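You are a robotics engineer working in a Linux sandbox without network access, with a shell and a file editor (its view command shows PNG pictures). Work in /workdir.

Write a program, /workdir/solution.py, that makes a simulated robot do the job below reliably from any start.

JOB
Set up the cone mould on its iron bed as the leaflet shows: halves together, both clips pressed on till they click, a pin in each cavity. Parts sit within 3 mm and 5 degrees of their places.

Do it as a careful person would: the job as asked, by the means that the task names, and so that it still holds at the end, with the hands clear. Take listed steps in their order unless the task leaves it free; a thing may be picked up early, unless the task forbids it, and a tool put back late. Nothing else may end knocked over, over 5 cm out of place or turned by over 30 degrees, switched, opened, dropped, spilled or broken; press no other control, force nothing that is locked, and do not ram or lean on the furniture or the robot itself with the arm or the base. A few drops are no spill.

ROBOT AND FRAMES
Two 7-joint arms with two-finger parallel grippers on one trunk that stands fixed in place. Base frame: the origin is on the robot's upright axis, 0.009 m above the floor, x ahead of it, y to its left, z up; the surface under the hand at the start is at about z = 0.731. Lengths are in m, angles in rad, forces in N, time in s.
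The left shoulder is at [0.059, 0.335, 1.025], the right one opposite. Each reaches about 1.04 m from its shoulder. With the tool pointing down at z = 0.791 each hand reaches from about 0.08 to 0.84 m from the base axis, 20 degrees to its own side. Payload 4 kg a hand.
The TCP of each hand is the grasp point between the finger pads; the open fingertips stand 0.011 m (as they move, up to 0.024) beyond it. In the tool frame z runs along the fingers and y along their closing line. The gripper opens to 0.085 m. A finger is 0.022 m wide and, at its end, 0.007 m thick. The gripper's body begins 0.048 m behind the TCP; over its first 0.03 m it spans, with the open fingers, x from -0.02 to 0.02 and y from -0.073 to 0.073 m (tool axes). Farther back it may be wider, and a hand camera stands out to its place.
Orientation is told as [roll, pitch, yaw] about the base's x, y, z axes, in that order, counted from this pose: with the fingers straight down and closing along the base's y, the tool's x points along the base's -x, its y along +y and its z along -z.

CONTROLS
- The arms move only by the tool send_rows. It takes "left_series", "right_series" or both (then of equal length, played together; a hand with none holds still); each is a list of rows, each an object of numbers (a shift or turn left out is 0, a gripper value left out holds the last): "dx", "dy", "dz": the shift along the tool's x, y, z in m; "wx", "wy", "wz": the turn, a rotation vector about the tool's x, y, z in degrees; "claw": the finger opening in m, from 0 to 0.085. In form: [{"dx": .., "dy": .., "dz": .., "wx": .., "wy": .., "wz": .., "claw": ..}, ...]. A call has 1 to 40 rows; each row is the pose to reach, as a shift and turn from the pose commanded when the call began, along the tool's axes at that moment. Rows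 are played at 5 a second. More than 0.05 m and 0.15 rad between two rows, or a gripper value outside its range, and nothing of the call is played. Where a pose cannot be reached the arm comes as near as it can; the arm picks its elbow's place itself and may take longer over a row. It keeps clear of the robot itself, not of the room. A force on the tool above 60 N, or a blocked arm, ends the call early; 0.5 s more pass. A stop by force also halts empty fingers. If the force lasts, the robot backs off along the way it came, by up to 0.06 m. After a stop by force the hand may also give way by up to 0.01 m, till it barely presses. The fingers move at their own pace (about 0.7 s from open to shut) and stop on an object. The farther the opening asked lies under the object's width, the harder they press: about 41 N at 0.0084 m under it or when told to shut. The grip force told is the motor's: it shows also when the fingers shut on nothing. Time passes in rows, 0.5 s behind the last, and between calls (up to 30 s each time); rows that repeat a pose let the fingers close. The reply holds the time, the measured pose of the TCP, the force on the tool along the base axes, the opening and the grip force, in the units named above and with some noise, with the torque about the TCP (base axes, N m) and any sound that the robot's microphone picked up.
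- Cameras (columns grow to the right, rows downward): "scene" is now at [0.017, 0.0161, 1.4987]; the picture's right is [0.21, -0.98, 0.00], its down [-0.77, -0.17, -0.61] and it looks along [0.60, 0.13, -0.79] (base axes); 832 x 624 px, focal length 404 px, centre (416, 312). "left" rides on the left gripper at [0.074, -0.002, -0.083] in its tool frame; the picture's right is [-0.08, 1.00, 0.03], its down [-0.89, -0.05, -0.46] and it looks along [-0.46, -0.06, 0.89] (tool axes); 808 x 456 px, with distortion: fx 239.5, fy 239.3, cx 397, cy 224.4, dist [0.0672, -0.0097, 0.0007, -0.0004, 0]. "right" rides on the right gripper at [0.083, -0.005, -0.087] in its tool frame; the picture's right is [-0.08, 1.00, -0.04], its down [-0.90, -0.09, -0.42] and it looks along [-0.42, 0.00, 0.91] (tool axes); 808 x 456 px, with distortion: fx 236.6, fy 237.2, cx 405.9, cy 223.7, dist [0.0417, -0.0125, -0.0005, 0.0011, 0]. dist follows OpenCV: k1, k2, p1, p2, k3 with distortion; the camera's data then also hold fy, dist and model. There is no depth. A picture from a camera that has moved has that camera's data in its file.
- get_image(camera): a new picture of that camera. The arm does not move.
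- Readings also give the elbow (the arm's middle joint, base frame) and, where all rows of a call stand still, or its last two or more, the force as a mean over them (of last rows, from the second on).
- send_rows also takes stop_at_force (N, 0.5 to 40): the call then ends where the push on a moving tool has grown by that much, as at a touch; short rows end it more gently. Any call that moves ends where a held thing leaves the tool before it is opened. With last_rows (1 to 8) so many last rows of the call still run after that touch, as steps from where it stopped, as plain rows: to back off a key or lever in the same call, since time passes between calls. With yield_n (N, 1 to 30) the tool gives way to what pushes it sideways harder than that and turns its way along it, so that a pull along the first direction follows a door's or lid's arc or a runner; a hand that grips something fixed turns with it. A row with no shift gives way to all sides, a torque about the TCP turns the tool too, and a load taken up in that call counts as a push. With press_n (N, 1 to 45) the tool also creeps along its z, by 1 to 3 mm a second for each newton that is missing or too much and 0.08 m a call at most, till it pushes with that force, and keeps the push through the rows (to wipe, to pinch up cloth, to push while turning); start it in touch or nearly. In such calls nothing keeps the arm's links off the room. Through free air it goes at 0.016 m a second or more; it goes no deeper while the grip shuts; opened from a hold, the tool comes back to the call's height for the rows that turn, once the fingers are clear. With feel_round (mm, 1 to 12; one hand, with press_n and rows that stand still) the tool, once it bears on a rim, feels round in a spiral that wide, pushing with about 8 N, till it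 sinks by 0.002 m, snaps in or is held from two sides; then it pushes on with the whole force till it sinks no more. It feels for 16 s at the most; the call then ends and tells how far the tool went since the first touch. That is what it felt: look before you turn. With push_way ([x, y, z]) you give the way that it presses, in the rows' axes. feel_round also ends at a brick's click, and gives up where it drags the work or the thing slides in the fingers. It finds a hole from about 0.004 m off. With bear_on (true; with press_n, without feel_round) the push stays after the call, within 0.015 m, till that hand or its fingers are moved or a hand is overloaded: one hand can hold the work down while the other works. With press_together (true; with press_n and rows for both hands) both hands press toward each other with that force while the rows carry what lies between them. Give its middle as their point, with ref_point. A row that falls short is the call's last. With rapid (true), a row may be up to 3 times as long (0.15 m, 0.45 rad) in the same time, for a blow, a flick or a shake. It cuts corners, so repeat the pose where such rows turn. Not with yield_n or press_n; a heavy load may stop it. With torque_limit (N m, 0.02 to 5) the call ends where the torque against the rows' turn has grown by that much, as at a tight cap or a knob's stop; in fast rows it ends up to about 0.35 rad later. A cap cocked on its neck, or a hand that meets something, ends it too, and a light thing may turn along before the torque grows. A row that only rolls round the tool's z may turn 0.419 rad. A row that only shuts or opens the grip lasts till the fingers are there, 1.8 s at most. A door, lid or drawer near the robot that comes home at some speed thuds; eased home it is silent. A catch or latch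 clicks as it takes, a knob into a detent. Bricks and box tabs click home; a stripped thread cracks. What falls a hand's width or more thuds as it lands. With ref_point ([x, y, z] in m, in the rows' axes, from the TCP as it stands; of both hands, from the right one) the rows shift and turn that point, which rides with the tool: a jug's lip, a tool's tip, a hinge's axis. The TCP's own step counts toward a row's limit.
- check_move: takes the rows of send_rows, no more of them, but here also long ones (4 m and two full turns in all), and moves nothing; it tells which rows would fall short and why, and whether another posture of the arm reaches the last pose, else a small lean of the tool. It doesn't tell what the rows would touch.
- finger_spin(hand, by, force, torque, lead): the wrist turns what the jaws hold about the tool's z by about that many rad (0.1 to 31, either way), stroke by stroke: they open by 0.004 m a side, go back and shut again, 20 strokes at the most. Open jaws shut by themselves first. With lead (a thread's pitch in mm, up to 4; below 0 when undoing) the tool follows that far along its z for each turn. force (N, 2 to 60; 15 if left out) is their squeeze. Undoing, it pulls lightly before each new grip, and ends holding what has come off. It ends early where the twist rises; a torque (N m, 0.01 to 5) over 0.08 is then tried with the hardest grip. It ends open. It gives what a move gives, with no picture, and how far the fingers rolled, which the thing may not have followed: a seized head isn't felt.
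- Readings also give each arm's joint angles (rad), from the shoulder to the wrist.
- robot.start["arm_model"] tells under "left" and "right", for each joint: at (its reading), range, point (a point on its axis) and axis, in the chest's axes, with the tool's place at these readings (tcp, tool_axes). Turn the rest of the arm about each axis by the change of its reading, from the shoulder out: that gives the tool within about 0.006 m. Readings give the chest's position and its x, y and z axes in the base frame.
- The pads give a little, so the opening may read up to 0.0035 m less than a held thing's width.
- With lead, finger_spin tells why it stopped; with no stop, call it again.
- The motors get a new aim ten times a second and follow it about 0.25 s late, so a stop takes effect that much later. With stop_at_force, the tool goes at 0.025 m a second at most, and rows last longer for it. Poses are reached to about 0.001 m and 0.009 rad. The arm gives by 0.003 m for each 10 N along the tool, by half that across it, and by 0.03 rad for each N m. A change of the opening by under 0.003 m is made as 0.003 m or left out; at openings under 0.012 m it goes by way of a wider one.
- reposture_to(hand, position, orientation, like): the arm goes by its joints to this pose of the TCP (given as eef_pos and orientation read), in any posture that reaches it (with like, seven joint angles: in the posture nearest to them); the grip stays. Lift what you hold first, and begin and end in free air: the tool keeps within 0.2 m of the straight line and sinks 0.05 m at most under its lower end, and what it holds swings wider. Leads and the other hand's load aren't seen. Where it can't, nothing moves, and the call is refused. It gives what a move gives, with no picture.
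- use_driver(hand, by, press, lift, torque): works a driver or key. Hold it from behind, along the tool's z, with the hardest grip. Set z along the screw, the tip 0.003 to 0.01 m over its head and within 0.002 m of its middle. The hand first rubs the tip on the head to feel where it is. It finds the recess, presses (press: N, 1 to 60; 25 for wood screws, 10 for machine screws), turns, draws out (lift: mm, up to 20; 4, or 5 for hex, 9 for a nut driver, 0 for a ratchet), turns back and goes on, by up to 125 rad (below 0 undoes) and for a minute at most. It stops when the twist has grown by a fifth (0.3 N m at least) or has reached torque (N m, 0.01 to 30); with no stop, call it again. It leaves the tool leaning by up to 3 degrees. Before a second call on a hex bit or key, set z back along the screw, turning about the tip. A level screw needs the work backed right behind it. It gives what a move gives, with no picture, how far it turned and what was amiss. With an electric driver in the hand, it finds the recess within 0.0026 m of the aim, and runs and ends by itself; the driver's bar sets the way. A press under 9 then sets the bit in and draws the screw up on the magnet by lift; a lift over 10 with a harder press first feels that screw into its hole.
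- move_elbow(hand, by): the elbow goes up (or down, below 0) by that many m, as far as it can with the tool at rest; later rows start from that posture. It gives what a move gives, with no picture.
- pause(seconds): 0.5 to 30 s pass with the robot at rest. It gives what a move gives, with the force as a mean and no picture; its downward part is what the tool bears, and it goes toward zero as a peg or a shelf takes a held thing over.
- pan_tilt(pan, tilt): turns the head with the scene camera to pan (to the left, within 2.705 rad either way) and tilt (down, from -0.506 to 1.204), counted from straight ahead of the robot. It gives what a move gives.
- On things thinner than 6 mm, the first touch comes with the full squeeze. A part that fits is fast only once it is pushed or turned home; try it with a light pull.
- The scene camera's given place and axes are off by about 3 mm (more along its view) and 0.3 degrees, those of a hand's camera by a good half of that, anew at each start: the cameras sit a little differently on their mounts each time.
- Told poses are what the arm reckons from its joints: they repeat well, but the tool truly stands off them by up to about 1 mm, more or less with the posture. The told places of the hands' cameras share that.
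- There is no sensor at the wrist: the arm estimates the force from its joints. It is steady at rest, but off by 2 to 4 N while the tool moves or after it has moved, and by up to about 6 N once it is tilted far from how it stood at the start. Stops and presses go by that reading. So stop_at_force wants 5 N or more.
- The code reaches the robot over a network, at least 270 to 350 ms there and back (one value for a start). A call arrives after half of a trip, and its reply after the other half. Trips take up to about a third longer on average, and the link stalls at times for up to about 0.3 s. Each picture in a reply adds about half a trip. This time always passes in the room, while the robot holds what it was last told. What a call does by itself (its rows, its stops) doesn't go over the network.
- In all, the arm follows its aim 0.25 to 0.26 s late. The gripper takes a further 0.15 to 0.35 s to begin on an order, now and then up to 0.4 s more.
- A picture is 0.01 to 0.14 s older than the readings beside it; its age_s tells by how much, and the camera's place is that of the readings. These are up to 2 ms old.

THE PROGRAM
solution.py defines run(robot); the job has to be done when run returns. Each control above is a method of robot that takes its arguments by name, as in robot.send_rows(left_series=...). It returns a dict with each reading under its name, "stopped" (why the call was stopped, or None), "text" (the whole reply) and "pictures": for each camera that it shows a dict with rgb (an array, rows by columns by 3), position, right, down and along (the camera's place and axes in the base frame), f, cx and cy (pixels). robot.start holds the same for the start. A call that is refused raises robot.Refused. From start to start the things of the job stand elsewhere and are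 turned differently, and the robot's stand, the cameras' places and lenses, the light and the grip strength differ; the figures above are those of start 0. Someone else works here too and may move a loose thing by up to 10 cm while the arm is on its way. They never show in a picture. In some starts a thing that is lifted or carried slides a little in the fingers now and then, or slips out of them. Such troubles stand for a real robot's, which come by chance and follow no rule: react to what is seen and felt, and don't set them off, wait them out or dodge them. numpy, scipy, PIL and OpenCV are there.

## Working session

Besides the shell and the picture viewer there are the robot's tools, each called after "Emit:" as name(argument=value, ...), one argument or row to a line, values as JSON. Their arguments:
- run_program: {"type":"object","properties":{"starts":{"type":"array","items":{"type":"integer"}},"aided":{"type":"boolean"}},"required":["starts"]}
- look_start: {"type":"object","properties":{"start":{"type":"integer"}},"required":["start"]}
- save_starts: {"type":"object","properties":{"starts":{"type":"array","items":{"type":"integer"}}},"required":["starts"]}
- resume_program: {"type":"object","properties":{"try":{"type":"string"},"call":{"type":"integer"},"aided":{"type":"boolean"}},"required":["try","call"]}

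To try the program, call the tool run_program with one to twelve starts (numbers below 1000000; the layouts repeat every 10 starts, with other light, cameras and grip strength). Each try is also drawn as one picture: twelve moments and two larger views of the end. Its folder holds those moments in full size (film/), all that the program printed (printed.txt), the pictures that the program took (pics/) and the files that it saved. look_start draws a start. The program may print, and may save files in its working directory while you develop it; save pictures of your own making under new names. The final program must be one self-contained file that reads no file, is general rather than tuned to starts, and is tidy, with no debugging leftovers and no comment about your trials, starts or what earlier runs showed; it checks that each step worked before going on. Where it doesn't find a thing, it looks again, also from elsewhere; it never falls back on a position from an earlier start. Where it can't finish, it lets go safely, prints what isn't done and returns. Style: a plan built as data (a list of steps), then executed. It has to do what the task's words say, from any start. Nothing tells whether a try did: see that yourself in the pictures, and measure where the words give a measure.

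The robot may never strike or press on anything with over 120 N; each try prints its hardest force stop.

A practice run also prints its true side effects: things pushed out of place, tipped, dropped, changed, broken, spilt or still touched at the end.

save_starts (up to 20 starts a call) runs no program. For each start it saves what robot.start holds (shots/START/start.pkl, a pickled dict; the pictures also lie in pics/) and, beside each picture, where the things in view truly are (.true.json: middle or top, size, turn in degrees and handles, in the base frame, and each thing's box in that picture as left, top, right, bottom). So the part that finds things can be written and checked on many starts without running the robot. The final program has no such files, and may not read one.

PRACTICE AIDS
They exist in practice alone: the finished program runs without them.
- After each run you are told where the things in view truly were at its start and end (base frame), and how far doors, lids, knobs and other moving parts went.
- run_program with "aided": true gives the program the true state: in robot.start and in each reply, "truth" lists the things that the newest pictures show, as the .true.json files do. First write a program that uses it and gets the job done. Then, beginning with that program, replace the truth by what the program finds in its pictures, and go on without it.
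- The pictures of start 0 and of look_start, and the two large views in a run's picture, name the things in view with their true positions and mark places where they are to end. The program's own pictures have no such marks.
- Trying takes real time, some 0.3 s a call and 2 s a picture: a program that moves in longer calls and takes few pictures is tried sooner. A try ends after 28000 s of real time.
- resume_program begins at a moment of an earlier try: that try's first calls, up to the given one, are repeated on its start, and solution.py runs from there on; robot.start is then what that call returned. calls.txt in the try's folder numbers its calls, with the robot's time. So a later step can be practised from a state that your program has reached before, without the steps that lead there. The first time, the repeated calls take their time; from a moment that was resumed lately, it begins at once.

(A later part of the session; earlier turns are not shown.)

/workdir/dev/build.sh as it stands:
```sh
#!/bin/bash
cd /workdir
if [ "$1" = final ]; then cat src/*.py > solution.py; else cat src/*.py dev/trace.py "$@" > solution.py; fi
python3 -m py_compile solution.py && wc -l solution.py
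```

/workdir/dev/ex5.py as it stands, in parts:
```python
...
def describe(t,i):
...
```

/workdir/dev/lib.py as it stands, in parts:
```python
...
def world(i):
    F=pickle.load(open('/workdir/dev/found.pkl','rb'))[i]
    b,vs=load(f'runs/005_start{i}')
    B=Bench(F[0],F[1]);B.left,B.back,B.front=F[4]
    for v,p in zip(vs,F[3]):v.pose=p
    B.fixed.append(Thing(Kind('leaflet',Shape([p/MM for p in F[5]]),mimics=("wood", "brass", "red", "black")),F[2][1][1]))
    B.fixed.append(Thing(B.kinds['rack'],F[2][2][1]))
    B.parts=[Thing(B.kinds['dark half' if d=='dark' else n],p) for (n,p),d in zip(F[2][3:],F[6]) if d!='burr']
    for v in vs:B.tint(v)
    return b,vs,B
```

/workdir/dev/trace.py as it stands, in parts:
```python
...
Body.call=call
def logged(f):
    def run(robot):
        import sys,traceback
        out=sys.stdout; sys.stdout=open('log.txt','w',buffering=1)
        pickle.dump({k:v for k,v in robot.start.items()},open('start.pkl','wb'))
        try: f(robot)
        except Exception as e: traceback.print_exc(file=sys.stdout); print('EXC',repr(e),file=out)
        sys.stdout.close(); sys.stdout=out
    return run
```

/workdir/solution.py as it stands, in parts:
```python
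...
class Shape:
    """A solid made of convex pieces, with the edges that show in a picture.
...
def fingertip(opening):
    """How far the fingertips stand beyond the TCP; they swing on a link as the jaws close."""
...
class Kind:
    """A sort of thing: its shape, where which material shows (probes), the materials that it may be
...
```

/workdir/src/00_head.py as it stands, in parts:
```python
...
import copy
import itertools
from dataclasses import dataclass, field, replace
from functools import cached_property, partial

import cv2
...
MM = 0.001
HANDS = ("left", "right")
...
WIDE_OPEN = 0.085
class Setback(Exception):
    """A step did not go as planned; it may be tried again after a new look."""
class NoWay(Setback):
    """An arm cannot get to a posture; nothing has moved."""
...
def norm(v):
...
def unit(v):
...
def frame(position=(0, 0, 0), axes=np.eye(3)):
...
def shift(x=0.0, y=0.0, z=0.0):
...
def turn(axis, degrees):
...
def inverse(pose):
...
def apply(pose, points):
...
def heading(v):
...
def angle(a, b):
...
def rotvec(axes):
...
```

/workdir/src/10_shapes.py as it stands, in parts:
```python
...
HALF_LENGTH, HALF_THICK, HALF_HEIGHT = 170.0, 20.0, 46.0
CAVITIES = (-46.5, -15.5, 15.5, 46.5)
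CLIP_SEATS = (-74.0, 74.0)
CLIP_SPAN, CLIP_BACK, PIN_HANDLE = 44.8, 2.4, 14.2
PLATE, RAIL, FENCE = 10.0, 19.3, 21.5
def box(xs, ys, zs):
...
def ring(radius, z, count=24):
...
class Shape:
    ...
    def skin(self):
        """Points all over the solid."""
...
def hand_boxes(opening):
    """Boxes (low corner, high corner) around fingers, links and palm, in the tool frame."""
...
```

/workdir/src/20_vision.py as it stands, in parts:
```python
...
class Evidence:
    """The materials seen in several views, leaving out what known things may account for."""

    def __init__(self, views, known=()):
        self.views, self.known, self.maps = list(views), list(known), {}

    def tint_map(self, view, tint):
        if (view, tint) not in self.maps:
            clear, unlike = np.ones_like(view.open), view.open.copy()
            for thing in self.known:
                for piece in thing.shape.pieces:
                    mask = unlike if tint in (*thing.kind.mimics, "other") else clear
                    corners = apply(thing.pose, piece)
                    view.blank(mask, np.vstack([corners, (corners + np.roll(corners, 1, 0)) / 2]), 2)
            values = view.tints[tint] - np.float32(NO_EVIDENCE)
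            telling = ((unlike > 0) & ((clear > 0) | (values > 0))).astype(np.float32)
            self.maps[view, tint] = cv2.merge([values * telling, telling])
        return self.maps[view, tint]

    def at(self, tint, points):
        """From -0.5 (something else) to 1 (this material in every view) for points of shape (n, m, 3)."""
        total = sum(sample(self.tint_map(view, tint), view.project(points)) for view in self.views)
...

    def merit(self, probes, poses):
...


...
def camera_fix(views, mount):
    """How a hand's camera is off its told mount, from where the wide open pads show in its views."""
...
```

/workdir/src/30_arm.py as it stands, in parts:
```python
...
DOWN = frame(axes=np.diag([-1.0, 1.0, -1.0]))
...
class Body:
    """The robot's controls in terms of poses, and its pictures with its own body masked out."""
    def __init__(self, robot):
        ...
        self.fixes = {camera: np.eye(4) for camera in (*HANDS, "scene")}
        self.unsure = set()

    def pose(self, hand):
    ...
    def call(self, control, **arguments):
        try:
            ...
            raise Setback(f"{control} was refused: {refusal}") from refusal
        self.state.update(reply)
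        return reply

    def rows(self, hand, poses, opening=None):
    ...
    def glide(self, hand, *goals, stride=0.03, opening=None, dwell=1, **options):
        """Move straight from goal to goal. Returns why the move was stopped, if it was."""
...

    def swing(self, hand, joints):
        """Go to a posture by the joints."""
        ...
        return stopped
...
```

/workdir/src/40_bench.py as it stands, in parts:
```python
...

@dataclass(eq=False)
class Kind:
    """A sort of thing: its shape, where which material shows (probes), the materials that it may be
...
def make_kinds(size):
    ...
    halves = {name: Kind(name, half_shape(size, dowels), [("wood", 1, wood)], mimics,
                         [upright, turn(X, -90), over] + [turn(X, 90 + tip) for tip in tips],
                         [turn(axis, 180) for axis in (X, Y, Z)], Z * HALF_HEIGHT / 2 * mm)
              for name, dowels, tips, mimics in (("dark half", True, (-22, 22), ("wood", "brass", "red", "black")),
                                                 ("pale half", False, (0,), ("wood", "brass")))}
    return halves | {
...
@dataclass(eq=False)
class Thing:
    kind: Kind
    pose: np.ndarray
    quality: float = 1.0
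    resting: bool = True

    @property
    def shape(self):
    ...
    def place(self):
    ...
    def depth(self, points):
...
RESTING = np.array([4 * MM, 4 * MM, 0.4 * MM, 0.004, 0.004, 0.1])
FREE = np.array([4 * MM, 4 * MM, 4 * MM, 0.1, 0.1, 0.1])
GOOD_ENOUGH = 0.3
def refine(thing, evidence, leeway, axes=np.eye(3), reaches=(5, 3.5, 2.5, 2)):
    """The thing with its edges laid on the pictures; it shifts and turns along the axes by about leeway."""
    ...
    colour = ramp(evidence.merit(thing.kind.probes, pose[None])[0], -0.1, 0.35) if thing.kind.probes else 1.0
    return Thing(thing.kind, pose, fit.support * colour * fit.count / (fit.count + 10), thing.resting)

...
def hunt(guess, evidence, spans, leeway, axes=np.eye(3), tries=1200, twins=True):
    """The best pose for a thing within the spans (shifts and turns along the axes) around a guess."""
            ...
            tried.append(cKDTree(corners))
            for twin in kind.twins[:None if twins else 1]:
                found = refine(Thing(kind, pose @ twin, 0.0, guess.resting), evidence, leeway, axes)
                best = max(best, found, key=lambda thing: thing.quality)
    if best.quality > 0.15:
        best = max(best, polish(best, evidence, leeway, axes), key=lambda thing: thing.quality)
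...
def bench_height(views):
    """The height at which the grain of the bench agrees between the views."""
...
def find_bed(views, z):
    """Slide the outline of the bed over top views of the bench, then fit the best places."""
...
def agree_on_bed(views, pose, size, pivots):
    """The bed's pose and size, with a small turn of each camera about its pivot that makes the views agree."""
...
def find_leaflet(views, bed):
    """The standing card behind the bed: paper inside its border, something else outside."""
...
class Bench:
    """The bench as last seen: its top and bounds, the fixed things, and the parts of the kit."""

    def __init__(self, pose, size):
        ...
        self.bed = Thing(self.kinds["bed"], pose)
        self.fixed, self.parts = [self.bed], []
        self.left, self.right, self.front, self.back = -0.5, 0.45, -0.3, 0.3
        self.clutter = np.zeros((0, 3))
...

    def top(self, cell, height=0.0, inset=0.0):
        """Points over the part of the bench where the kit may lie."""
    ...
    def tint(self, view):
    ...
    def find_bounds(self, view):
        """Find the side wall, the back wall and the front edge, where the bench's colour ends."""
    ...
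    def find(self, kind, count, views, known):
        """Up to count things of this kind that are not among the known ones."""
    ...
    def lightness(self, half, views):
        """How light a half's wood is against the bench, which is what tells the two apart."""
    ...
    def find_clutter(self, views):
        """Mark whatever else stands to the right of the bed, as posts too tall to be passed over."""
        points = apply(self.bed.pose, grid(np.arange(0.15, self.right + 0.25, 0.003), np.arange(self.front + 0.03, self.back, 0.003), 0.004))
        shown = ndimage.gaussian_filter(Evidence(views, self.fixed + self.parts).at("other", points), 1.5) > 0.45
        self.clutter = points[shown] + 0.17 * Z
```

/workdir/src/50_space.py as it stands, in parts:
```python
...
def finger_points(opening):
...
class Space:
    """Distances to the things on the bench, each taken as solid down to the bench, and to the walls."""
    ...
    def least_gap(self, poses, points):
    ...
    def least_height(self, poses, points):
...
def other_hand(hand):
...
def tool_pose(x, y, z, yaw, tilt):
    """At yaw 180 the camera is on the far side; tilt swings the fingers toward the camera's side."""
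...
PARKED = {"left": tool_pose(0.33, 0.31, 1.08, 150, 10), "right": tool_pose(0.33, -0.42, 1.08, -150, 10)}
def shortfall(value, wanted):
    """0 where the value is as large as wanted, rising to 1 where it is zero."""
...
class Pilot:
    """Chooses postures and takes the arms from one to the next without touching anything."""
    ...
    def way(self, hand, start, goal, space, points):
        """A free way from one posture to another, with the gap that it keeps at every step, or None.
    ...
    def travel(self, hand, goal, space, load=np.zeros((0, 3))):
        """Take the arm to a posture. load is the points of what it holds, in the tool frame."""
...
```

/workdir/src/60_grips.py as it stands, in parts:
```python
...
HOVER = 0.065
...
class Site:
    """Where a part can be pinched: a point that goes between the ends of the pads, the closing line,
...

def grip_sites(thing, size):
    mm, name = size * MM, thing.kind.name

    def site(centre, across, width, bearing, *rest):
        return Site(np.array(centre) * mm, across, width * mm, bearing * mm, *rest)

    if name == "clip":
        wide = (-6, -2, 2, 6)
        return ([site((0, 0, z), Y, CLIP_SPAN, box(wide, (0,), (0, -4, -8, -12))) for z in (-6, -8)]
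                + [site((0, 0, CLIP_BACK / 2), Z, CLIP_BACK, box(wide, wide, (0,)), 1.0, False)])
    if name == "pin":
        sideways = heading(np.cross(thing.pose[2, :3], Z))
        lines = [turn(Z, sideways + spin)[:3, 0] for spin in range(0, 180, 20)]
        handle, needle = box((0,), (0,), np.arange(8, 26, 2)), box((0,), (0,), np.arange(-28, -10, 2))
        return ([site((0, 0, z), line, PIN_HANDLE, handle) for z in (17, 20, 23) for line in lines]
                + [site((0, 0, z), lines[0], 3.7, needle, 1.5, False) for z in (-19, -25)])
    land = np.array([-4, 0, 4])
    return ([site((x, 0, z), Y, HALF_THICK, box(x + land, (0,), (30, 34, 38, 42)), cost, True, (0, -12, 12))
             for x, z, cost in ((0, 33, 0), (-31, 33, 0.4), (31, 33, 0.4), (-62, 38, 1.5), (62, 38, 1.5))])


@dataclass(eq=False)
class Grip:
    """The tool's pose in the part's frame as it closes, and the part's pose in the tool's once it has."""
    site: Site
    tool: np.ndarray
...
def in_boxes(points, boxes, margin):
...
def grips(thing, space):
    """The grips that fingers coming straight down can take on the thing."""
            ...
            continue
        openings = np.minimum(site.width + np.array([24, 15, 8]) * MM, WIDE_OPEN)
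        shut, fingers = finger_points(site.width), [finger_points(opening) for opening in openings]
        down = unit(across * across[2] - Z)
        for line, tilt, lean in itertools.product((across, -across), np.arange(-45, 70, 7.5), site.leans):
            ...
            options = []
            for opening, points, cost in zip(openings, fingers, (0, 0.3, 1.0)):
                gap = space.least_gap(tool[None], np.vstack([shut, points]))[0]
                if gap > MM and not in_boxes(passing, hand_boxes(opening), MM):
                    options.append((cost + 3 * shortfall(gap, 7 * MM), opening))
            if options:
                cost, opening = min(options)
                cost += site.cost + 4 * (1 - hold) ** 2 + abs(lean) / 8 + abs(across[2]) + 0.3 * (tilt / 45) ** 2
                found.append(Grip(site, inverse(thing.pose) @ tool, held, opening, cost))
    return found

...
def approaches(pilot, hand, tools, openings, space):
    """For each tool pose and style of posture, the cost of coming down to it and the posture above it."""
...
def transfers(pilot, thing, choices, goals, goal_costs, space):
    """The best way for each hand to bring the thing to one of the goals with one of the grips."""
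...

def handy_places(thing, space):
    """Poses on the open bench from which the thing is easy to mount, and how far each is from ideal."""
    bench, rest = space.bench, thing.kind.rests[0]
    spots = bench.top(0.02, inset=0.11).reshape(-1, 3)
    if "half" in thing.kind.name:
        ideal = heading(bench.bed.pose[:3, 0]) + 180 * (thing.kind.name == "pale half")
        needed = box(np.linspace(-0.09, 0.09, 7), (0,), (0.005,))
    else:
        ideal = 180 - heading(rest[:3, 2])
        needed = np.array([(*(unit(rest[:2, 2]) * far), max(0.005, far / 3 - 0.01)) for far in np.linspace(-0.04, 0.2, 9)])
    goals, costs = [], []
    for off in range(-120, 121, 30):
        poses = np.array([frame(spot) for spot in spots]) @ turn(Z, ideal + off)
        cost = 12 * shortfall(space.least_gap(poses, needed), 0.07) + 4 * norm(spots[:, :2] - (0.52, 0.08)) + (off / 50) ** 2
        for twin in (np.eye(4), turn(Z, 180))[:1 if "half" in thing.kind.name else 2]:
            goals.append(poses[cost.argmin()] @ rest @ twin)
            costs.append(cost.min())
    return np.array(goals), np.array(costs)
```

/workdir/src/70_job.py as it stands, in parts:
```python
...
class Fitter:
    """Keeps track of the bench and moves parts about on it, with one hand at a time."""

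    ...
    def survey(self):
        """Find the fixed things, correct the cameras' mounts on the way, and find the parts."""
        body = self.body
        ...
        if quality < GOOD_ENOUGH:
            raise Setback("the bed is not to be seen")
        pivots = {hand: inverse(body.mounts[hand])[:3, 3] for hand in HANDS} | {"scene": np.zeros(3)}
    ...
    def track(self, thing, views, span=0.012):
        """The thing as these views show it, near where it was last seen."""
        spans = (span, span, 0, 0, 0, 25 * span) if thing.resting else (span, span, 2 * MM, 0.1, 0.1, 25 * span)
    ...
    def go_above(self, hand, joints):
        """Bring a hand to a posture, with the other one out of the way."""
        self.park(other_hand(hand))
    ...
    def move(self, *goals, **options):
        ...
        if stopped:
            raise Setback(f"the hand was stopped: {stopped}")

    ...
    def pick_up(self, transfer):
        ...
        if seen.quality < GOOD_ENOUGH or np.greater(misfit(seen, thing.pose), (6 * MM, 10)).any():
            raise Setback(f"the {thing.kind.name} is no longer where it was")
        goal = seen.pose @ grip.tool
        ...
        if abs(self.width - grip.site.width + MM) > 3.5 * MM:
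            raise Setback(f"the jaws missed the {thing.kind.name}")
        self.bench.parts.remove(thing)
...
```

```bash
cd /workdir && cp -r src /tmp/src_v1 && python3 - <<'E'
import re
def sub(f,a,b):
    s=open(f).read();assert s.count(a)==1,(f,a,s.count(a));open(f,'w').write(s.replace(a,b))
f='src/40_bench.py'
sub(f,"""    quality: float = 1.0
    resting: bool = True
""","""    quality: float = 1.0
    resting: bool = True
    proof: float = 0.0
""")
sub(f,"""class Thing:
    kind: Kind""",'''class Thing:
    """A thing at a pose. quality tells how well the pictures bear it out, proof by how many edge points."""
    kind: Kind''')
sub(f,"""    return Thing(thing.kind, pose, fit.support * colour * fit.count / (fit.count + 10), thing.resting)""",
"""    return Thing(thing.kind, pose, fit.support * colour * fit.count / (fit.count + 10), thing.resting,
                 (fit.support - 0.15) * fit.count)""")
sub(f,"""            for twin in kind.twins[:None if twins else 1]:
                found = refine(Thing(kind, pose @ twin, 0.0, guess.resting), evidence, leeway, axes)
                best = max(best, found, key=lambda thing: thing.quality)
""","""            found = max((refine(replace(guess, pose=pose @ twin), evidence, leeway, axes)
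                         for twin in kind.twins[:None if twins else 1]), key=lambda thing: thing.proof)
            best = max(best, found, key=lambda thing: thing.quality)
""")
sub(f,"""                         [upright, turn(X, -90), over] + [turn(X, 90 + tip) for tip in tips],
                         [turn(axis, 180) for axis in (X, Y, Z)], Z * HALF_HEIGHT / 2 * mm)
              for name, dowels, tips, mimics in (("dark half", True, (-22, 22), ("wood", "brass", "red", "black")),
                                                 ("pale half", False, (0,), ("wood", "brass")))}""",
"""                         [upright, turn(X, -90), turn(Y, 90)],
                         [turn(axis, 180) for axis in (X, Y, Z)], Z * HALF_HEIGHT / 2 * mm)
              for name, dowels, mimics in (("dark half", True, ("wood", "brass", "red", "black")),
                                           ("pale half", False, ("wood", "brass")))}""")
sub(f,"""        self.fixed, self.parts = [self.bed], []
""","""        self.fixed, self.mounted, self.loose = [self.bed], {}, []
""")
sub(f,'''    """The bench as last seen: its top and bounds, the fixed things, and the parts of the kit."""''',
'''    """The bench as last seen: its top and bounds, the fixed things, the parts by their seats, the loose parts."""''')
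sub(f,"""    def top(self, cell""",'''    def things(self, *without):
        return [thing for thing in (*self.fixed, *self.mounted.values(), *self.loose) if thing not in without]

    def along(self, x=0.0, y=0.0, z=0.0):
        """A shift along the bed's axes."""
        return frame(self.bed.pose[:3, :3] @ (x, y, z))

    def top(self, cell''')
sub(f,"Evidence(views, self.fixed + self.parts)","Evidence(views, self.things())")
f='src/30_arm.py'
sub(f,"""        self.unsure = set()
""","""        self.unsure, self.clicks = set(), 0
""")
sub(f,"""        self.state.update(reply)
""","""        self.state.update(reply)
        self.clicks += any(sound in str(reply.get("heard")) for sound in ("snap", "click"))
""")
f='src/10_shapes.py'
f='src/60_grips.py'
s=open(f).read()
a=s.index('def grip_sites');b=s.index('@dataclass(eq=False)\nclass Grip')
s=s[:a]+'''def grip_sites(thing, size):
    mm, name = size * MM, thing.kind.name

    def site(centre, across, width, bearing, *rest):
        return Site(np.array(centre) * mm, across, width * mm, bearing * mm, *rest)

    if name == "clip":
        wide = (-6, -2, 2, 6)
        return ([site((0, 0, z), Y, CLIP_SPAN, box(wide, (0,), (0, -4, -8, -12))) for z in (-6, -8)]
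                + [site((0, 0, -10), Y, CLIP_SPAN, box(wide, (0,), (-8, -12, -16)), 0.5, False)]
                + [site((0, 0, CLIP_BACK / 2), Z, CLIP_BACK, box(wide, wide, (0,)), 1.0, False, (0, -15, 15))])
    if name == "pin":
        sideways = heading(np.cross(thing.pose[2, :3], Z))
        lines = [turn(Z, sideways + spin)[:3, 0] for spin in range(0, 180, 20)]
        handle, needle = box((0,), (0,), np.arange(8, 26, 2)), box((0,), (0,), np.arange(-28, -10, 2))
        return ([site((0, 0, z), line, PIN_HANDLE + 1, handle) for z in (17, 20, 23) for line in lines]
                + [site((0, 0, z), line, 3.7, needle, 1.5, False) for z in (-19, -25) for line in lines])
    land = np.array([-4, 0, 4])
    return ([site((x, 0, z), Y, HALF_THICK, box(x + land, (0,), (30, 34, 38, 42)), cost, True, (0, -12, 12))
             for x, z, cost in ((0, 33, 0), (-31, 33, 0.4), (31, 33, 0.4), (-62, 38, 1.5), (62, 38, 1.5))]
            + [site((x, 0, 8), Y, HALF_THICK, box(x + land, (0,), (4, 8, 12)), 1.5, False) for x in (-62, 62)]
            + [site((x, 0, HALF_HEIGHT / 2), Z, HALF_HEIGHT, box(x + land, land, (0,)), 1.0, False) for x in (-66, 66)])


'''+s[b:]
open(f,'w').write(s)
sub(f,"""        openings = np.minimum(site.width + np.array([24, 15, 8]) * MM, WIDE_OPEN)
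        shut, fingers = finger_points(site.width), [finger_points(opening) for opening in openings]
""","""        shut = finger_points(site.width)
        jaws = [(site.width + spare * MM, finger_points(site.width + spare * MM), aside * MM * Y, cost)
                for spare, aside, cost in ((24, 0, 0), (15, 0, 0.3), (8, 0, 1), (10, 3.5, 2), (10, -3.5, 2))]
""")
sub(f,"""            for opening, points, cost in zip(openings, fingers, (0, 0.3, 1.0)):
                gap = space.least_gap(tool[None], np.vstack([shut, points]))[0]
                if gap > MM and not in_boxes(passing, hand_boxes(opening), MM):
                    options.append((cost + 3 * shortfall(gap, 7 * MM), opening))
            if options:
                cost, opening = min(options)
                cost += site.cost + 4 * (1 - hold) ** 2 + abs(lean) / 8 + abs(across[2]) + 0.3 * (tilt / 45) ** 2
                found.append(Grip(site, inverse(thing.pose) @ tool, held, opening, cost))
""","""            for opening, points, aside, cost in jaws:
                if options and cost > options[-1].cost:
                    break
                gap = space.least_gap(tool[None], np.vstack([shut, points]) + aside)[0]
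                if (gap > MM and space.least_height(tool[None], points + aside)[0] > 0
                        and not in_boxes(passing - aside, hand_boxes(opening), MM)):
                    options.append(Grip(site, inverse(thing.pose) @ tool @ frame(aside), held, opening,
                                        cost + 3 * shortfall(gap, 7 * MM)))
            if options:
                grip = min(options, key=lambda option: option.cost)
                grip.cost += site.cost + 4 * (1 - hold) ** 2 + abs(lean) / 8 + abs(across[2]) + 0.3 * (tilt / 45) ** 2
                found.append(grip)
""")
s=open(f).read()
a=s.index('def handy_places')
s=s[:a]+'''def handy_places(thing, space):
    """Poses on the open bench from which the thing is easier to mount, and how far each is from ideal.

    A half that has fallen over is stood on its end, from where it can be turned upright."""
    bench, rests = space.bench, thing.kind.rests
    spots = bench.top(0.02, inset=0.11).reshape(-1, 3)
    if "half" not in thing.kind.name:
        rests, ideal = [rests[0], rests[0] @ turn(Z, 180)], 180 - heading(rests[0][:3, 2])
        needed = np.array([(*(unit(rests[0][:2, 2]) * far), max(0.005, far / 3 - 0.01)) for far in np.linspace(-0.04, 0.2, 9)])
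    elif thing.pose[2, 2] > 0.8 or abs(thing.pose[2, 0]) > 0.8:
        rests, ideal = rests[:1], heading(bench.bed.pose[:3, 0]) + 180 * (thing.kind.name == "pale half")
        needed = box(np.linspace(-0.09, 0.09, 7), (0,), (0.005,))
    else:
        rests, ideal = [rests[2] @ twin for twin in thing.kind.twins], heading(bench.bed.pose[:3, 0])
        needed = ring(0.03, 0.005, 6)
    goals, costs = [], []
    for off in range(-120, 121, 30):
        poses = np.array([frame(spot) for spot in spots]) @ turn(Z, ideal + off)
        cost = 12 * shortfall(space.least_gap(poses, needed), 0.07) + 4 * norm(spots[:, :2] - (0.52, 0.08)) + (off / 50) ** 2
        goals += [poses[cost.argmin()] @ rest for rest in rests]
        costs += [cost.min()] * len(rests)
    return np.array(goals), np.array(costs)


'''
open(f,'w').write(s)
E
cat > src/70_fitter.py <<'E'
# ---------------------------------------------------------------------------------------------
# Looking around and handling parts
# ---------------------------------------------------------------------------------------------

@dataclass(frozen=True)
class Seat:
    """Where a part belongs on the bed, in mm for a kit of nominal size, and the yaws that it may have."""
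    part: str
    place: tuple
    yaws: tuple

    def poses(self, bench):
        return np.array([bench.bed.pose @ frame(np.multiply(self.place, bench.size * MM)) @ turn(Z, yaw)
                         for yaw in self.yaws])

    def filled(self, bench):
        return Thing(bench.kinds[self.part], self.poses(bench)[0], resting=False)

    def misfit(self, thing, bench):
        """How far a thing is from this seat along the bed's axes, and by how many degrees it is turned."""
        poses = self.poses(bench)
        axes = [2] if self.part == "pin" else [0, 1, 2]
        turned = min(max(angle(pose[:3, i], thing.pose[:3, i]) for i in axes) for pose in poses)
        return (thing.pose[:3, 3] - poses[0][:3, 3]) @ bench.bed.pose[:3, :3], turned


PARTING = 0.3
DARK = Seat("dark half", (0, PARTING + HALF_THICK / 2, PLATE), (0,))
PALE = Seat("pale half", (0, PARTING - HALF_THICK / 2, PLATE), (180,))
CLIPS = [Seat("clip", (x, PARTING, PLATE + HALF_HEIGHT), (0, 180)) for x in CLIP_SEATS]
PINS = [Seat("pin", (x, PARTING, PLATE + HALF_HEIGHT), tuple(range(0, 360, 15))) for x in CAVITIES]
SEATS = [DARK, PALE, *CLIPS, *PINS]

# How far from its seat a part can still be brought home without being lifted: shifts, then turns in rad.
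SLACK = {"dark half": np.array([5 * MM, 55 * MM, 1 * MM, 0.01, 0.01, 0.15]),
         "pale half": np.array([5 * MM, 40 * MM, 1 * MM, 0.01, 0.01, 0.15]),
         "clip": np.array([12 * MM, 3 * MM, 10 * MM, 0.03, 0.25, 0.05]),
         "pin": np.array([2 * MM, 2 * MM, 3 * MM, 0.08, 0.08, 0.001])}

LOOKOUTS = {"left": [(0.45, 0.28), (0.74, 0.30), (0.68, 0.03)], "right": [(0.48, -0.38), (0.72, -0.25), (0.42, -0.06)]}
ASIDES = [(0, 0), (0.04, -0.07), (-0.04, -0.03), (0.06, -0.02), (0, -0.11)]
TOUCH = 8.0
AWKWARD = 4.0


def apart(a, b):
    """Distance and degrees between two poses."""
    step = inverse(a) @ b
    return np.array([norm(step[:3, 3]), np.degrees(norm(rotvec(step[:3, :3])))])


def cheapest(options):
    return min(options, key=lambda option: option.cost, default=None)


class Fitter:
    """Keeps track of the bench and moves parts about on it, with one hand at a time."""

    def __init__(self, robot):
        self.body = Body(robot)
        self.pilot = Pilot(self.body)
        self.bench, self.hand, self.clear_height = None, HANDS[0], 0.0
        self.transfer, self.load, self.width = None, None, 0.0
        self.asides, self.failed_grips = itertools.cycle(ASIDES), []

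    @property
    def tool(self):
        return self.body.pose(self.hand)

    def space(self, *without):
        return Space(self.bench, self.bench.things(*without))

    # Looking

    def look(self):
        return self.bench.tint(self.body.look(self.hand))

    def overview(self):
        """Pictures of the whole bench, each time from somewhat other places. Begins and ends parked."""
        views, aside = [self.body.look("scene")], next(self.asides)
        for hand, spots in LOOKOUTS.items():
            for x, y in np.add(spots, aside):
                self.body.glide(hand, tool_pose(x, y, 1.04, 180, 25), stride=0.045, opening=WIDE_OPEN)
                views.append(self.body.look(hand))
            self.body.glide(hand, PARKED[hand], stride=0.045)
        return views

    def survey(self):
        """Find the fixed things, correct the cameras' mounts on the way, and find the parts."""
        body = self.body
        for hand in HANDS:
            body.swing(hand, self.pilot.parked[hand])
        views = self.overview()
        for hand in HANDS:
            body.fixes[hand] = camera_fix([view for view in views if view.camera == hand], body.mounts[hand])
        for view in views:
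            view.pose = view.told @ body.fixes[view.camera]
        pose, size, quality = find_bed(views, bench_height(views))
        if quality < GOOD_ENOUGH:
            raise Setback("the bed is not to be seen")
        pivots = {hand: inverse(body.mounts[hand])[:3, 3] for hand in HANDS} | {"scene": np.zeros(3)}
        pose, size, swivels = agree_on_bed(views, pose, size, pivots)
        body.fixes = {camera: body.fixes[camera] @ swivel for camera, swivel in swivels.items()}
        bench = self.bench = Bench(pose, size)
        for view in views:
            view.pose = view.told @ body.fixes[view.camera]
        bench.find_bounds(views[0])
        bench.fixed.append(find_leaflet([bench.tint(view) for view in views], pose))
        bench.fixed += bench.find(bench.kinds["rack"], 1, [bench.tint(view) for view in views], bench.fixed)
        self.take_stock(views)

    def take_stock(self, views):
        """Find the parts for all seats that are still empty."""
        bench = self.bench
        bench.loose, wanted = [], [seat.part for seat in SEATS if seat not in bench.mounted]
        names = [name for name in wanted if "half" in name]
        halves = bench.find(bench.kinds["pale half"], len(names), views, bench.things()) if names else []
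        halves.sort(key=lambda half: bench.lightness(half, views))
        bench.loose = [replace(half, kind=bench.kinds[name]) for half, name in zip(halves[::-1], names[::-1])]
        for name in ("clip", "pin"):
            if name in wanted:
                bench.loose += bench.find(bench.kinds[name], wanted.count(name), views, bench.things())
        bench.find_clutter(views)

    def track(self, thing, views, span=0.012):
        """The thing as these views show it, near where it was last seen."""
        spans = (span, span, 0, 0, 0, 25 * span) if thing.resting else (span, span, 2 * MM, 0.1, 0.1, 25 * span)
        leeway = RESTING if thing.resting else FREE * (1, 1, 0.3, 0.6, 0.6, 1)
        return hunt(thing, Evidence(views, self.bench.things(thing)), spans, leeway, twins=False)

    def inspect(self, seat, views):
        """See whether a part is at its seat or just short of it, and note where exactly."""
        bench, slack = self.bench, SLACK[seat.part]
        guess = bench.mounted.pop(seat, seat.filled(bench))
        evidence = Evidence(views, bench.things(), wary=seat.part != "pin")
        seen = hunt(guess, evidence, slack, np.minimum(slack / 2, FREE), bench.bed.pose[:3, :3], twins=False)
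        off, turned = seat.misfit(seen, bench)
        print("inspect", seat.part, "q%.2f" % seen.quality, (off / MM).round(1), "%.1f" % turned)  # DEV
        if seen.quality > GOOD_ENOUGH and (np.abs(off) < slack[:3] + MM).all() and turned < np.degrees(slack[3:].max()) + 2:
            bench.mounted[seat] = seen

    # Moving

    def park(self, hand):
        if np.abs(self.body.joints(hand) - self.pilot.parked[hand]).max() > 0.3:
            self.pilot.travel(hand, self.pilot.parked[hand], self.space())

    def go_above(self, hand, joints):
        """Bring a hand to a posture, with the other one out of the way."""
        self.park(other_hand(hand))
        self.hand, self.clear_height = hand, 0.0
        load = apply(self.load.pose, self.load.shape.skin[::3]) if self.load else np.zeros((0, 3))
        self.pilot.travel(hand, joints, self.space(), load)
        self.clear_height = self.tool[2, 3]
        if not self.load and self.body.opening(hand) < WIDE_OPEN - 4 * MM:
            self.body.jaws(hand, WIDE_OPEN)

    def reach(self, tools, opening, *touched):
        """Bring an empty hand above the handiest of the tool poses, earlier ones first, and return that pose."""
        tools, space, options = np.array(tools), self.space(*touched), []
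        for hand in HANDS:
            costs, joints = approaches(self.pilot, hand, tools, np.full(len(tools), opening), space)
            costs += 0.4 * np.abs(joints - self.body.joints(hand)).max(-1) + np.linspace(0, 2, len(tools))[:, None]
            best = np.unravel_index(costs.argmin(), costs.shape)
            options.append((costs[best], hand, joints[best], tools[best[0]]))
        cost, hand, joints, tool = min(options, key=lambda option: option[0])
        if not np.isfinite(cost):
            raise NoWay("neither hand can get there")
        self.go_above(hand, joints)
        return tool

    def move(self, *goals, **options):
        stopped = self.body.glide(self.hand, *goals, **options)
        if stopped:
            raise Setback(f"the hand was stopped: {stopped}")

    def feel(self, goal, force=TOUCH, **options):
        """Move slowly toward a pose until something is touched; tells whether that happened."""
        stopped = self.body.glide(self.hand, goal, stop_at_force=force, **options)
        if self.load and not self.holds():
            raise Setback(f"the {self.load.kind.name} slipped out of the fingers")
        return bool(stopped)

    def line_up(self, goal, **options):
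        """Move to a pose in free air. Returns the correction that further aims on this line need."""
        self.move(goal, **options)
        if (apart(goal, self.tool) > (4 * MM, 3)).any():
            raise Setback("the hand fell short of its aim")
        return goal @ inverse(self.tool)

    def lift(self):
        """Go straight up to the height at which the hand came."""
        for _ in range(3):
            rise = self.clear_height - self.tool[2, 3]
            if rise > 4 * MM:
                self.move(shift(z=rise) @ self.body.aims[self.hand], stride=0.015)

    # Handling

    def holds(self):
        return abs(self.body.opening(self.hand) - self.width) < min(3 * MM, self.width / 2)

    def pick_up(self, transfer):
        thing, grip = transfer.thing, transfer.grip
        self.transfer = transfer
        self.go_above(transfer.hand, transfer.above_thing)
        seen = self.track(thing, [self.look()])
        goal = seen.pose @ grip.tool
        print("seen", thing.kind.name, "q%.2f" % seen.quality, (apart(goal, thing.pose @ grip.tool) / (MM, 1)).round(1))  # DEV
        if seen.quality < GOOD_ENOUGH or (apart(goal, thing.pose @ grip.tool) > (7 * MM, 10)).any():
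            raise Setback(f"the {thing.kind.name} is no longer where it was")
        lag = self.line_up(shift(z=0.035) @ goal, opening=grip.opening, stride=0.01, dwell=3)
        self.move(lag @ goal, stop_at_force=TOUCH)
        self.width = self.body.jaws(self.hand, grip.site.width - 0.011)
        if abs(self.width - grip.site.width) > min(3 * MM, 0.7 * grip.site.width):
            self.body.jaws(self.hand, grip.opening)
            raise Setback(f"the jaws missed the {thing.kind.name}")
        self.bench.loose.remove(thing)
        self.load = Thing(thing.kind, grip.held, resting=False)
        self.lift()

    def carry(self, transfer):
        """Pick a thing up, hold it above its goal and see how it sits between the fingers by then."""
        print("CARRY", describe(transfer))  # DEV
        self.pick_up(transfer)
        self.go_above(transfer.hand, transfer.above_goal)
        view, tool = self.look(), self.tool
        seen = hunt(replace(self.load, pose=tool @ self.load.pose), Evidence([view], self.bench.things()),
                    (0.01, 0, 0.01, 0, 0.3, 0), (3 * MM, 0.3 * MM, 3 * MM, 0.01, 0.1, 0.01), tool[:3, :3], twins=False)
        print("load q%.2f" % seen.quality, ((inverse(tool @ self.load.pose) @ seen.pose)[:3, 3] / MM).round(1), apart(tool @ self.load.pose, seen.pose)[1].round(1))  # DEV
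        if seen.quality > 0.45:
            self.load = replace(seen, pose=inverse(tool) @ seen.pose)

    def holding_at(self, pose):
        return pose @ inverse(self.load.pose)

    def lower(self, goal, start=0.03):
        """Set the load down on a pose from a height above it. Returns how far above it it came to rest."""
        lag = self.line_up(self.holding_at(shift(z=start) @ goal), stride=0.01)
        if not self.feel(lag @ self.holding_at(shift(z=3 * MM) @ goal)):
            self.feel(lag @ self.holding_at(shift(z=-MM) @ goal), stride=MM)
        return (self.tool @ self.load.pose - goal)[2, 3]

    def let_go(self, wider=5 * MM):
        """Open the jaws a little, lift them clear, and return the thing as it was left."""
        left = replace(self.load, pose=self.tool @ self.load.pose)
        self.body.jaws(self.hand, self.width + wider)
        self.load = self.transfer = None
        self.lift()
        self.body.jaws(self.hand, WIDE_OPEN)
        return left

    def options(self, thing, goals=None, obstacles=()):
        """Ways to mount a thing at one of the goals or, with no goals, to move it to a handier place."""
        space = Space(self.bench, [*self.bench.things(thing), *obstacles])
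        choices = [grip for grip in grips(thing, space) if grip.site.mounts or goals is None]
        for grip in choices:
            grip.cost += 2 * sum((apart(thing.pose @ grip.tool, failed) < (0.012, 25)).all() for failed in self.failed_grips)
        goals, costs = handy_places(thing, space) if goals is None else (goals, np.zeros(len(goals)))
        return transfers(self.pilot, thing, choices, goals, costs, space)

    def shift_aside(self, transfer):
        """Put a thing down somewhere else, and see where it has come to rest."""
        self.carry(transfer)
        self.lower(transfer.goal)
        self.let_go(0.015)
        seen = self.track(Thing(transfer.thing.kind, transfer.goal), [self.look()], 0.02)
        print("left q%.2f" % seen.quality, (apart(seen.pose, transfer.goal) / (MM, 1)).round(1))  # DEV
        if seen.quality < GOOD_ENOUGH:
            raise Setback(f"the {seen.kind.name} did not stay where it was put")
        self.bench.loose.append(seen)

    def fetch(self, part, goals):
        """Hold a part above one of the goals and return that goal. What lies awkwardly is moved first."""
        for detours in range(5):
            loose = self.bench.loose
            things = [thing for thing in loose if thing.kind.name == part]
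            if not things:
                raise Setback(f"no loose {part} is to be seen")
            things = [thing for thing in things if not thing.resting] or things
            direct = cheapest(option for thing in things for option in self.options(thing, goals))
            detour = None
            if not direct or (direct.cost > AWKWARD and not detours):
                neighbours = [other for other in loose if min(other.depth(thing.place) for thing in things) < 0.08]
                detour = (cheapest(option for thing in things for option in self.options(thing))
                          or cheapest(option for thing in neighbours if thing not in things for option in self.options(thing)))
            if direct and (not detour or direct.cost < detour.cost + 2):
                self.carry(direct)
                return direct.goal
            if not detour:
                break
            self.shift_aside(detour)
        raise Setback(f"neither hand can take the {part} as it lies")

    def stand_back(self):
        """Put back what the hand still holds, and take both hands out of the way."""
        if self.transfer:
            self.failed_grips.append(self.transfer.thing.pose @ self.transfer.grip.tool)
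        if self.load and self.holds():
            try:
                self.lift()
                self.go_above(self.hand, self.transfer.above_thing)
                self.lower(self.transfer.thing.pose)
            except Setback:
                if self.holds():
                    self.body.glide(self.hand, shift(z=self.bench.z - self.tool[2, 3]) @ self.body.aims[self.hand], stop_at_force=TOUCH)
                    self.clear_height = self.tool[2, 3] + HOVER
            self.let_go(0.01)
        self.load = self.transfer = None
        self.lift()
        for hand in (self.hand, other_hand(self.hand)):
            self.park(hand)

    def look_again(self, *seats):
        """Look at the whole bench anew: at the mounted parts, at these seats, and for the loose parts."""
        views = [self.bench.tint(view) for view in self.overview()]
        self.bench.loose = []
        for seat in SEATS:
            if seat in self.bench.mounted or seat in seats:
                self.inspect(seat, views)
        self.take_stock(views)


E
rm src/70_job.py
python3 - <<'E'
def sub(f,a,b):
    s=open(f).read();assert s.count(a)==1,(f,a,s.count(a));open(f,'w').write(s.replace(a,b))
f='/workdir/src/20_vision.py'
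sub(f,'''    """The materials seen in several views, leaving out what known things may account for."""

    def __init__(self, views, known=()):
        self.views, self.known, self.maps = list(views), list(known), {}
''','''    """The materials seen in several views. If wary, it leaves out what known things may account for."""

    def __init__(self, views, known=(), wary=True):
        self.views, self.known, self.wary, self.maps = list(views), list(known), wary, {}
''')
sub(f,'''mask = unlike if tint in (*thing.kind.mimics, "other") else clear''','''mask = unlike if self.wary and tint in (*thing.kind.mimics, "other") else clear''')
E
```

```text
(no output)
```

```bash
cd /workdir && cat > src/80_job.py <<'E'
# ---------------------------------------------------------------------------------------------
# The steps of the job
# ---------------------------------------------------------------------------------------------

LANDING = -47.7     # halves come down here, in front of the funnel that the bed's rails make
FINGER_ROOM = 0.02  # the pale half is let go this far in front of the dark one
CLOSE_ENOUGH = (2.2 * MM, 4.0)


def find_kit(fitter, _):
    fitter.survey()


def make_room(fitter, _):
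    """Move away what lies on the bed, or so near it that the mould would block its way."""
    bench = fitter.bench
    mould = [seat.filled(bench) for seat in SEATS]
    for thing in [thing for thing in bench.loose if "half" not in thing.kind.name]:
        if min(part.depth(thing.place) for part in mould) < 0.09:
            later = thing.resting and cheapest(fitter.options(thing, obstacles=mould))
            if not later or later.cost > AWKWARD:
                now = cheapest(fitter.options(thing))
                if now and (not later or now.cost < later.cost - 1):
                    fitter.shift_aside(now)
    fitter.has_room = True


def stand_half(fitter, seat):
    """Set a half down at the front of the bed and slide it back between the rails."""
    bench = fitter.bench
    home = seat.poses(bench)[0]
    goal = bench.along(y=-FINGER_ROOM) @ home if seat == PALE else home
    fitter.fetch(seat.part, goal[None])
    landing = bench.along(y=(LANDING - seat.place[1]) * bench.size * MM, z=1.2 * MM) @ home
    lag = fitter.line_up(fitter.holding_at(shift(z=0.03) @ landing), stride=0.015)
    fitter.feel(lag @ fitter.holding_at(landing))
    if (fitter.tool @ fitter.load.pose - landing)[2, 3] > 4 * MM:
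        raise Setback(f"the {seat.part} does not come down on the bed")
    fitter.feel(lag @ fitter.holding_at(bench.along(y=2 * MM * (seat == DARK), z=1.2 * MM) @ goal), 12)
    fitter.feel(shift(z=-3 * MM) @ fitter.body.aims[fitter.hand], 6, stride=MM)
    fitter.fast.discard(seat)
    bench.mounted[seat] = replace(fitter.let_go(), pose=goal)
    fitter.inspect(seat, [fitter.look()])


def push_back(fitter, seat):
    """Straddle the mould and push a half toward the fence, low down, with the front finger's tip."""
    bench = fitter.bench
    face = bench.bed.pose @ shift(0, (seat.place[1] - HALF_THICK / 2) * bench.size * MM, (PLATE * bench.size + 4) * MM)
    end = fitter.reach([face @ turn(X, 15) @ shift(y=WIDE_OPEN / 2) @ turn(Z, yaw) @ turn(Y, tilt) @ DOWN
                        @ shift(z=-fingertip(WIDE_OPEN)) for tilt in (0, 10, -10) for yaw in (0, 180)],
                       WIDE_OPEN, bench.mounted[seat])
    start = bench.along(y=seat.misfit(bench.mounted[seat], bench)[0][1] - 6 * MM) @ end
    lag = fitter.line_up(shift(z=0.055) @ start)
    fitter.move(lag @ start, stop_at_force=TOUCH)
    fitter.feel(lag @ bench.along(y=2 * MM) @ end, 25, stride=3 * MM)
    fitter.move(bench.along(y=-8 * MM) @ fitter.body.aims[fitter.hand])


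def push_to_fence(fitter, seat):
    push_back(fitter, seat)
    fitter.lift()
    bench = fitter.bench
    bench.mounted[seat] = seat.filled(bench)
    fitter.inspect(seat, [fitter.look()])


def close_mould(fitter, seat):
    """Push the pale half onto the dowels, then squeeze both halves, which also measures the joint."""
    bench, body = fitter.bench, fitter.body
    push_back(fitter, seat)
    thickness = 2 * HALF_THICK * bench.size * MM
    middle = bench.bed.pose @ shift(0, (PARTING + 0.3) * MM, 27 * bench.size * MM + fingertip(thickness))
    fitter.move(min((middle @ turn(Z, yaw) @ DOWN for yaw in (0, 180)), key=lambda pose: apart(pose, fitter.tool)[1]),
                stop_at_force=TOUCH)
    width = body.jaws(fitter.hand, thickness - 0.015)
    body.jaws(fitter.hand, WIDE_OPEN)
    fitter.lift()
    bench.mounted[seat], view = seat.filled(bench), fitter.look()
    for half in (DARK, PALE):
        fitter.inspect(half, [view])
    if width > thickness + 1.5 * MM:
        raise Setback("a gap stays between the halves")
    fitter.fast.add(seat)


def put_clip(fitter, seat):
    goal = fitter.fetch(seat.part, seat.poses(fitter.bench))
    clicks = fitter.body.clicks
    if fitter.lower(goal, 0.038) > 0.01:
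        raise Setback("the clip does not go over the mould")
    (fitter.fast.add if fitter.body.clicks > clicks else fitter.fast.discard)(seat)
    fitter.bench.mounted[seat] = replace(fitter.let_go(0.012), pose=goal)


def clip_offset(fitter, seat):
    """How far along the mould the clip is seen to be from its seat."""
    bench, view = fitter.bench, fitter.look()
    for each in (PALE, seat):
        fitter.inspect(each, [view])
        if each not in bench.mounted:
            raise Setback(f"the {each.part} is not to be seen in its place")
    return seat.misfit(bench.mounted[seat], bench)[0][0] - PALE.misfit(bench.mounted[PALE], bench)[0][0]


def press_clip(fitter, seat):
    """Slide the clip along the mould to its seat if need be, then press on its back until it clicks."""
    bench, body = fitter.bench, fitter.body
    span, clicks = CLIP_SPAN * bench.size * MM, body.clicks
    astride = fingertip(span) - 0.014
    tool = fitter.reach(seat.poses(bench) @ shift(z=astride) @ DOWN, span + 0.014)
    for _ in range(2):
        offset = clip_offset(fitter, seat)
        if abs(offset) < 1.2 * MM:
            break
        lag = fitter.line_up(bench.along(offset, 0, 0.025) @ tool, opening=span + 0.014, dwell=3)
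        fitter.move(lag @ bench.along(offset) @ tool, stop_at_force=TOUCH)
        body.jaws(fitter.hand, span - 4 * MM)
        fitter.feel(lag @ shift(z=0.5 * MM) @ tool, stride=MM)
        body.jaws(fitter.hand, WIDE_OPEN)
        fitter.lift()
    on_top = shift(z=CLIP_BACK * MM + fingertip(0) - astride) @ tool
    body.jaws(fitter.hand, 0)
    lag = fitter.line_up(shift(z=0.016) @ on_top)
    fitter.feel(lag @ shift(z=-3 * MM) @ on_top, 6, stride=1.5 * MM)
    for force in (12, 18, 24, 31, 38, 45):
        if body.clicks == clicks:
            body.press(fitter.hand, force)
    if body.clicks > clicks:
        fitter.fast.add(seat)
    fitter.lift()


def put_pin(fitter, seat):
    goal = fitter.fetch(seat.part, seat.poses(fitter.bench))
    if fitter.lower(goal, 0.055) > 0.012:
        raise Setback("the pin does not go into its cavity")
    fitter.let_go()
    fitter.inspect(seat, [fitter.look()])


def check_mould(fitter, _):
    """Look down on the finished mould from two places."""
    bench, views = fitter.bench, []
    for x in (-0.06, 0.06):
        fitter.reach([bench.bed.pose @ tool_pose(x, -0.06, 0.075, -90 + yaw, 25) for yaw in (0, 20, -20)], WIDE_OPEN)
        views.append(fitter.look())
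    for seat in SEATS:
        fitter.inspect(seat, views)
    fitter.untouched = True


def kit_found(fitter, _):
    return fitter.bench is not None


def room_made(fitter, _):
    return fitter.has_room


def mounted(fitter, seat):
    return kit_found(fitter, seat) and seat in fitter.bench.mounted


def in_place(fitter, seat):
    if not mounted(fitter, seat):
        return False
    off, turned = seat.misfit(fitter.bench.mounted[seat], fitter.bench)
    return np.less((norm(off), turned), CLOSE_ENOUGH).all()


def closed(fitter, seat):
    return in_place(fitter, seat) and seat in fitter.fast


def against_fence(fitter, seat):
    return in_place(fitter, seat) or mounted(fitter, PALE)


def clicked(fitter, seat):
    return mounted(fitter, seat) and seat in fitter.fast


def checked(fitter, _):
    return fitter.untouched


@dataclass(frozen=True)
class Step:
    text: str
    action: Callable
    is_done: Callable
    seat: Seat = None


PLAN = [
    Step("find the kit", find_kit, kit_found),
    Step("make room around the bed", make_room, room_made),
    Step("stand the dark half on the bed", stand_half, mounted, DARK),
    Step("push the dark half against the fence", push_to_fence, against_fence, DARK),
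    Step("stand the pale half in front of it", stand_half, mounted, PALE),
    Step("push the halves together", close_mould, closed, PALE),
    Step("put the left clip on", put_clip, mounted, CLIPS[0]),
    Step("press the left clip till it clicks", press_clip, clicked, CLIPS[0]),
    Step("put the right clip on", put_clip, mounted, CLIPS[1]),
    Step("press the right clip till it clicks", press_clip, clicked, CLIPS[1]),
    *(Step(f"put a pin in cavity {i + 1}", put_pin, mounted, PINS[i]) for i in (3, 2, 1, 0)),
    Step("check the mould", check_mould, checked),
]
TRIES = 8


def open_steps(fitter):
    return [step for step in PLAN if not step.is_done(fitter, step.seat)]


def work_through_plan(fitter):
    """Always take the first step that is not done, so that whatever comes undone is done again."""
    tries, failed = Counter(), None
    while (steps := open_steps(fitter)) and tries[steps[0]] < TRIES:
        step = steps[0]
        try:
            if failed and fitter.bench:
                fitter.stand_back()
                fitter.look_again(failed.seat, step.seat)
                failed = None
                continue
            tries[step] += 1
            print("STEP", step.text)  # DEV
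            step.action(fitter, step.seat)
            if not step.is_done(fitter, step.seat):
                raise Setback("it has not worked")
            failed = None
        except Setback as setback:
            print(f"{step.text}: {setback}")
            tries[step] += failed is not None
            failed = step


def run(robot):
    fitter = Fitter(robot)
    work_through_plan(fitter)
    try:
        if fitter.bench:
            fitter.stand_back()
    except Setback as setback:
        print(f"standing back: {setback}")
    left = [step.text for step in open_steps(fitter)]
    print("Not done: " + "; ".join(left) if left else "The cone mould is set up.")
E
python3 - <<'E'
def sub(f,a,b):
    s=open(f).read();assert s.count(a)==1,(f,a,s.count(a));open(f,'w').write(s.replace(a,b))
sub('src/00_head.py',"import itertools\n","import itertools\nfrom collections import Counter\nfrom collections.abc import Callable\n")
f='src/70_fitter.py'
sub(f,"""        self.asides, self.failed_grips = itertools.cycle(ASIDES), []
""","""        self.asides, self.failed_grips = itertools.cycle(ASIDES), []
        self.has_room, self.fast, self.untouched = False, set(), False
""")
sub(f,'''tells whether that happened."""
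''','''tells whether that happened."""
        self.untouched = False
''')
sub('src/30_arm.py','''    def swing(self''','''    def press(self, hand, force):
        """Push along the fingers with a force; the aim creeps on by an unknown length."""
        self.glide(hand, self.aims[hand], press_n=force, dwell=4)
        self.unsure.add(hand)

    def swing(self''')
s=open('dev/trace.py').read()
s=s[:s.index('def logged')]+'''def describe(t):
    T=t.thing.pose@t.grip.tool;G=t.goal@inverse(t.grip.held)
    return '%s %s>%s %.1f %s c%s o%.0f tilt %.0f>%.0f az %.0f>%.0f g%.1f'%(t.thing.kind.name,t.thing.place.round(3),t.goal[:3,3].round(3),t.cost,t.hand[0],(t.grip.site.centre*1e3).round().astype(int)[[0,2]],(t.grip.opening-t.grip.site.width)*1e3,angle(T[:3,2],-Z)*np.sign(T[2,0]),angle(G[:3,2],-Z)*np.sign(G[2,0]),heading(T[:3,2]),heading(G[:3,2]),t.grip.cost)
_stock=Fitter.take_stock
def stock(self,views):
    t=time.time();_stock(self,views)
    print('stock %.0fs'%(time.time()-t),' | '.join('%s q%.2f%s %s'%(x.kind.name[:4],x.quality,'' if x.resting else ' FREE',x.place.round(3)) for x in self.bench.loose))
    keep(self)
Fitter.take_stock=stock
def keep(F):
    B=F.bench;d=lambda t:(t.kind.name,t.pose,t.resting)
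    pickle.dump((_n[0],B.size,(B.left,B.back,B.front),B.fixed[1].shape.pieces,[d(t) for t in B.fixed],{SEATS.index(s):d(t) for s,t in B.mounted.items()},[d(t) for t in B.loose],B.clutter,F.load and d(F.load)),open('bench.pkl','ab'))
_look=Fitter.look
def look(self):
    v=_look(self);keep(self);return v
Fitter.look=look
class Tee:
    def __init__(s,f,o):s.f,s.o,s.b=f,o,''
    def write(s,t):
        s.f.write(t);s.b+=t
        while '\\n' in s.b:
            l,s.b=s.b.split('\\n',1)
            if l.startswith(('Not done','The cone','standing','EXC')+tuple(p.text for p in PLAN)): s.o.write('#%d %s\\n'%(_n[0],l[:150]))
    def flush(s):pass
def logged(f):
    def run(robot):
        import sys,traceback
        out=sys.stdout; sys.stdout=Tee(open('log.txt','w',buffering=1),out)
        pickle.dump({k:v for k,v in robot.start.items()},open('start.pkl','wb'))
        try: f(robot)
        except Exception as e: traceback.print_exc(file=sys.stdout); print('EXC',repr(e))
        sys.stdout=out
    return run
'''
open('dev/trace.py','w').write(s)
open('dev/main.py','w').write('run=logged(run)\n')
open('dev/build.sh','w').write('''#!/bin/bash
cd /workdir
if [ "$1" = final ]; then cat src/*.py | grep -v '# DEV$' > solution.py; else cat src/*.py dev/trace.py "$@" > solution.py; fi
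python3 -m py_compile solution.py && wc -l solution.py
''')
s=open('dev/lib.py').read().replace('B.parts=','B.loose=')
s+='''def rundir(p): return sorted(glob.glob('/workdir/runs/*%s'%p))[-1]
def bench_at(run,n):
    recs=[]
    with open(run+'/bench.pkl','rb') as f:
        while True:
            try: recs.append(pickle.load(f))
            except EOFError: break
    _,size,bounds,lf,fixed,mounted,loose,clutter,load=[r for r in recs if r[0]>=n][0]
    B=Bench(fixed[0][1],size);B.left,B.back,B.front=bounds;B.clutter=clutter
    B.kinds['leaflet']=Kind('leaflet',Shape([p/MM for p in lf]),mimics=("wood", "brass", "red", "black"))
    T=lambda d:Thing(B.kinds[d[0]],d[1],resting=d[2])
    B.fixed+=[T(d) for d in fixed[1:]];B.mounted={SEATS[i]:T(d) for i,d in mounted.items()};B.loose=[T(d) for d in loose];B.load=load and T(load)
    return B
def sub(f,a,b):
    s=open(f).read();assert s.count(a)==1,(f,a,s.count(a));open(f,'w').write(s.replace(a,b))
'''
open('dev/lib.py','w').write(s)
open('dev/ed.py','w').write('''def sub(f,a,b):
    s=open(f).read();assert s.count(a)==1,(f,a,s.count(a));open(f,'w').write(s.replace(a,b))
def between(f,a,b,new):
    s=open(f).read();i=s.index(a);j=s.index(b,i) if b else len(s);open(f,'w').write(s[:i]+new+s[j:])
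''')
E
dev/build.sh dev/main.py
```

```text
2121 solution.py
```

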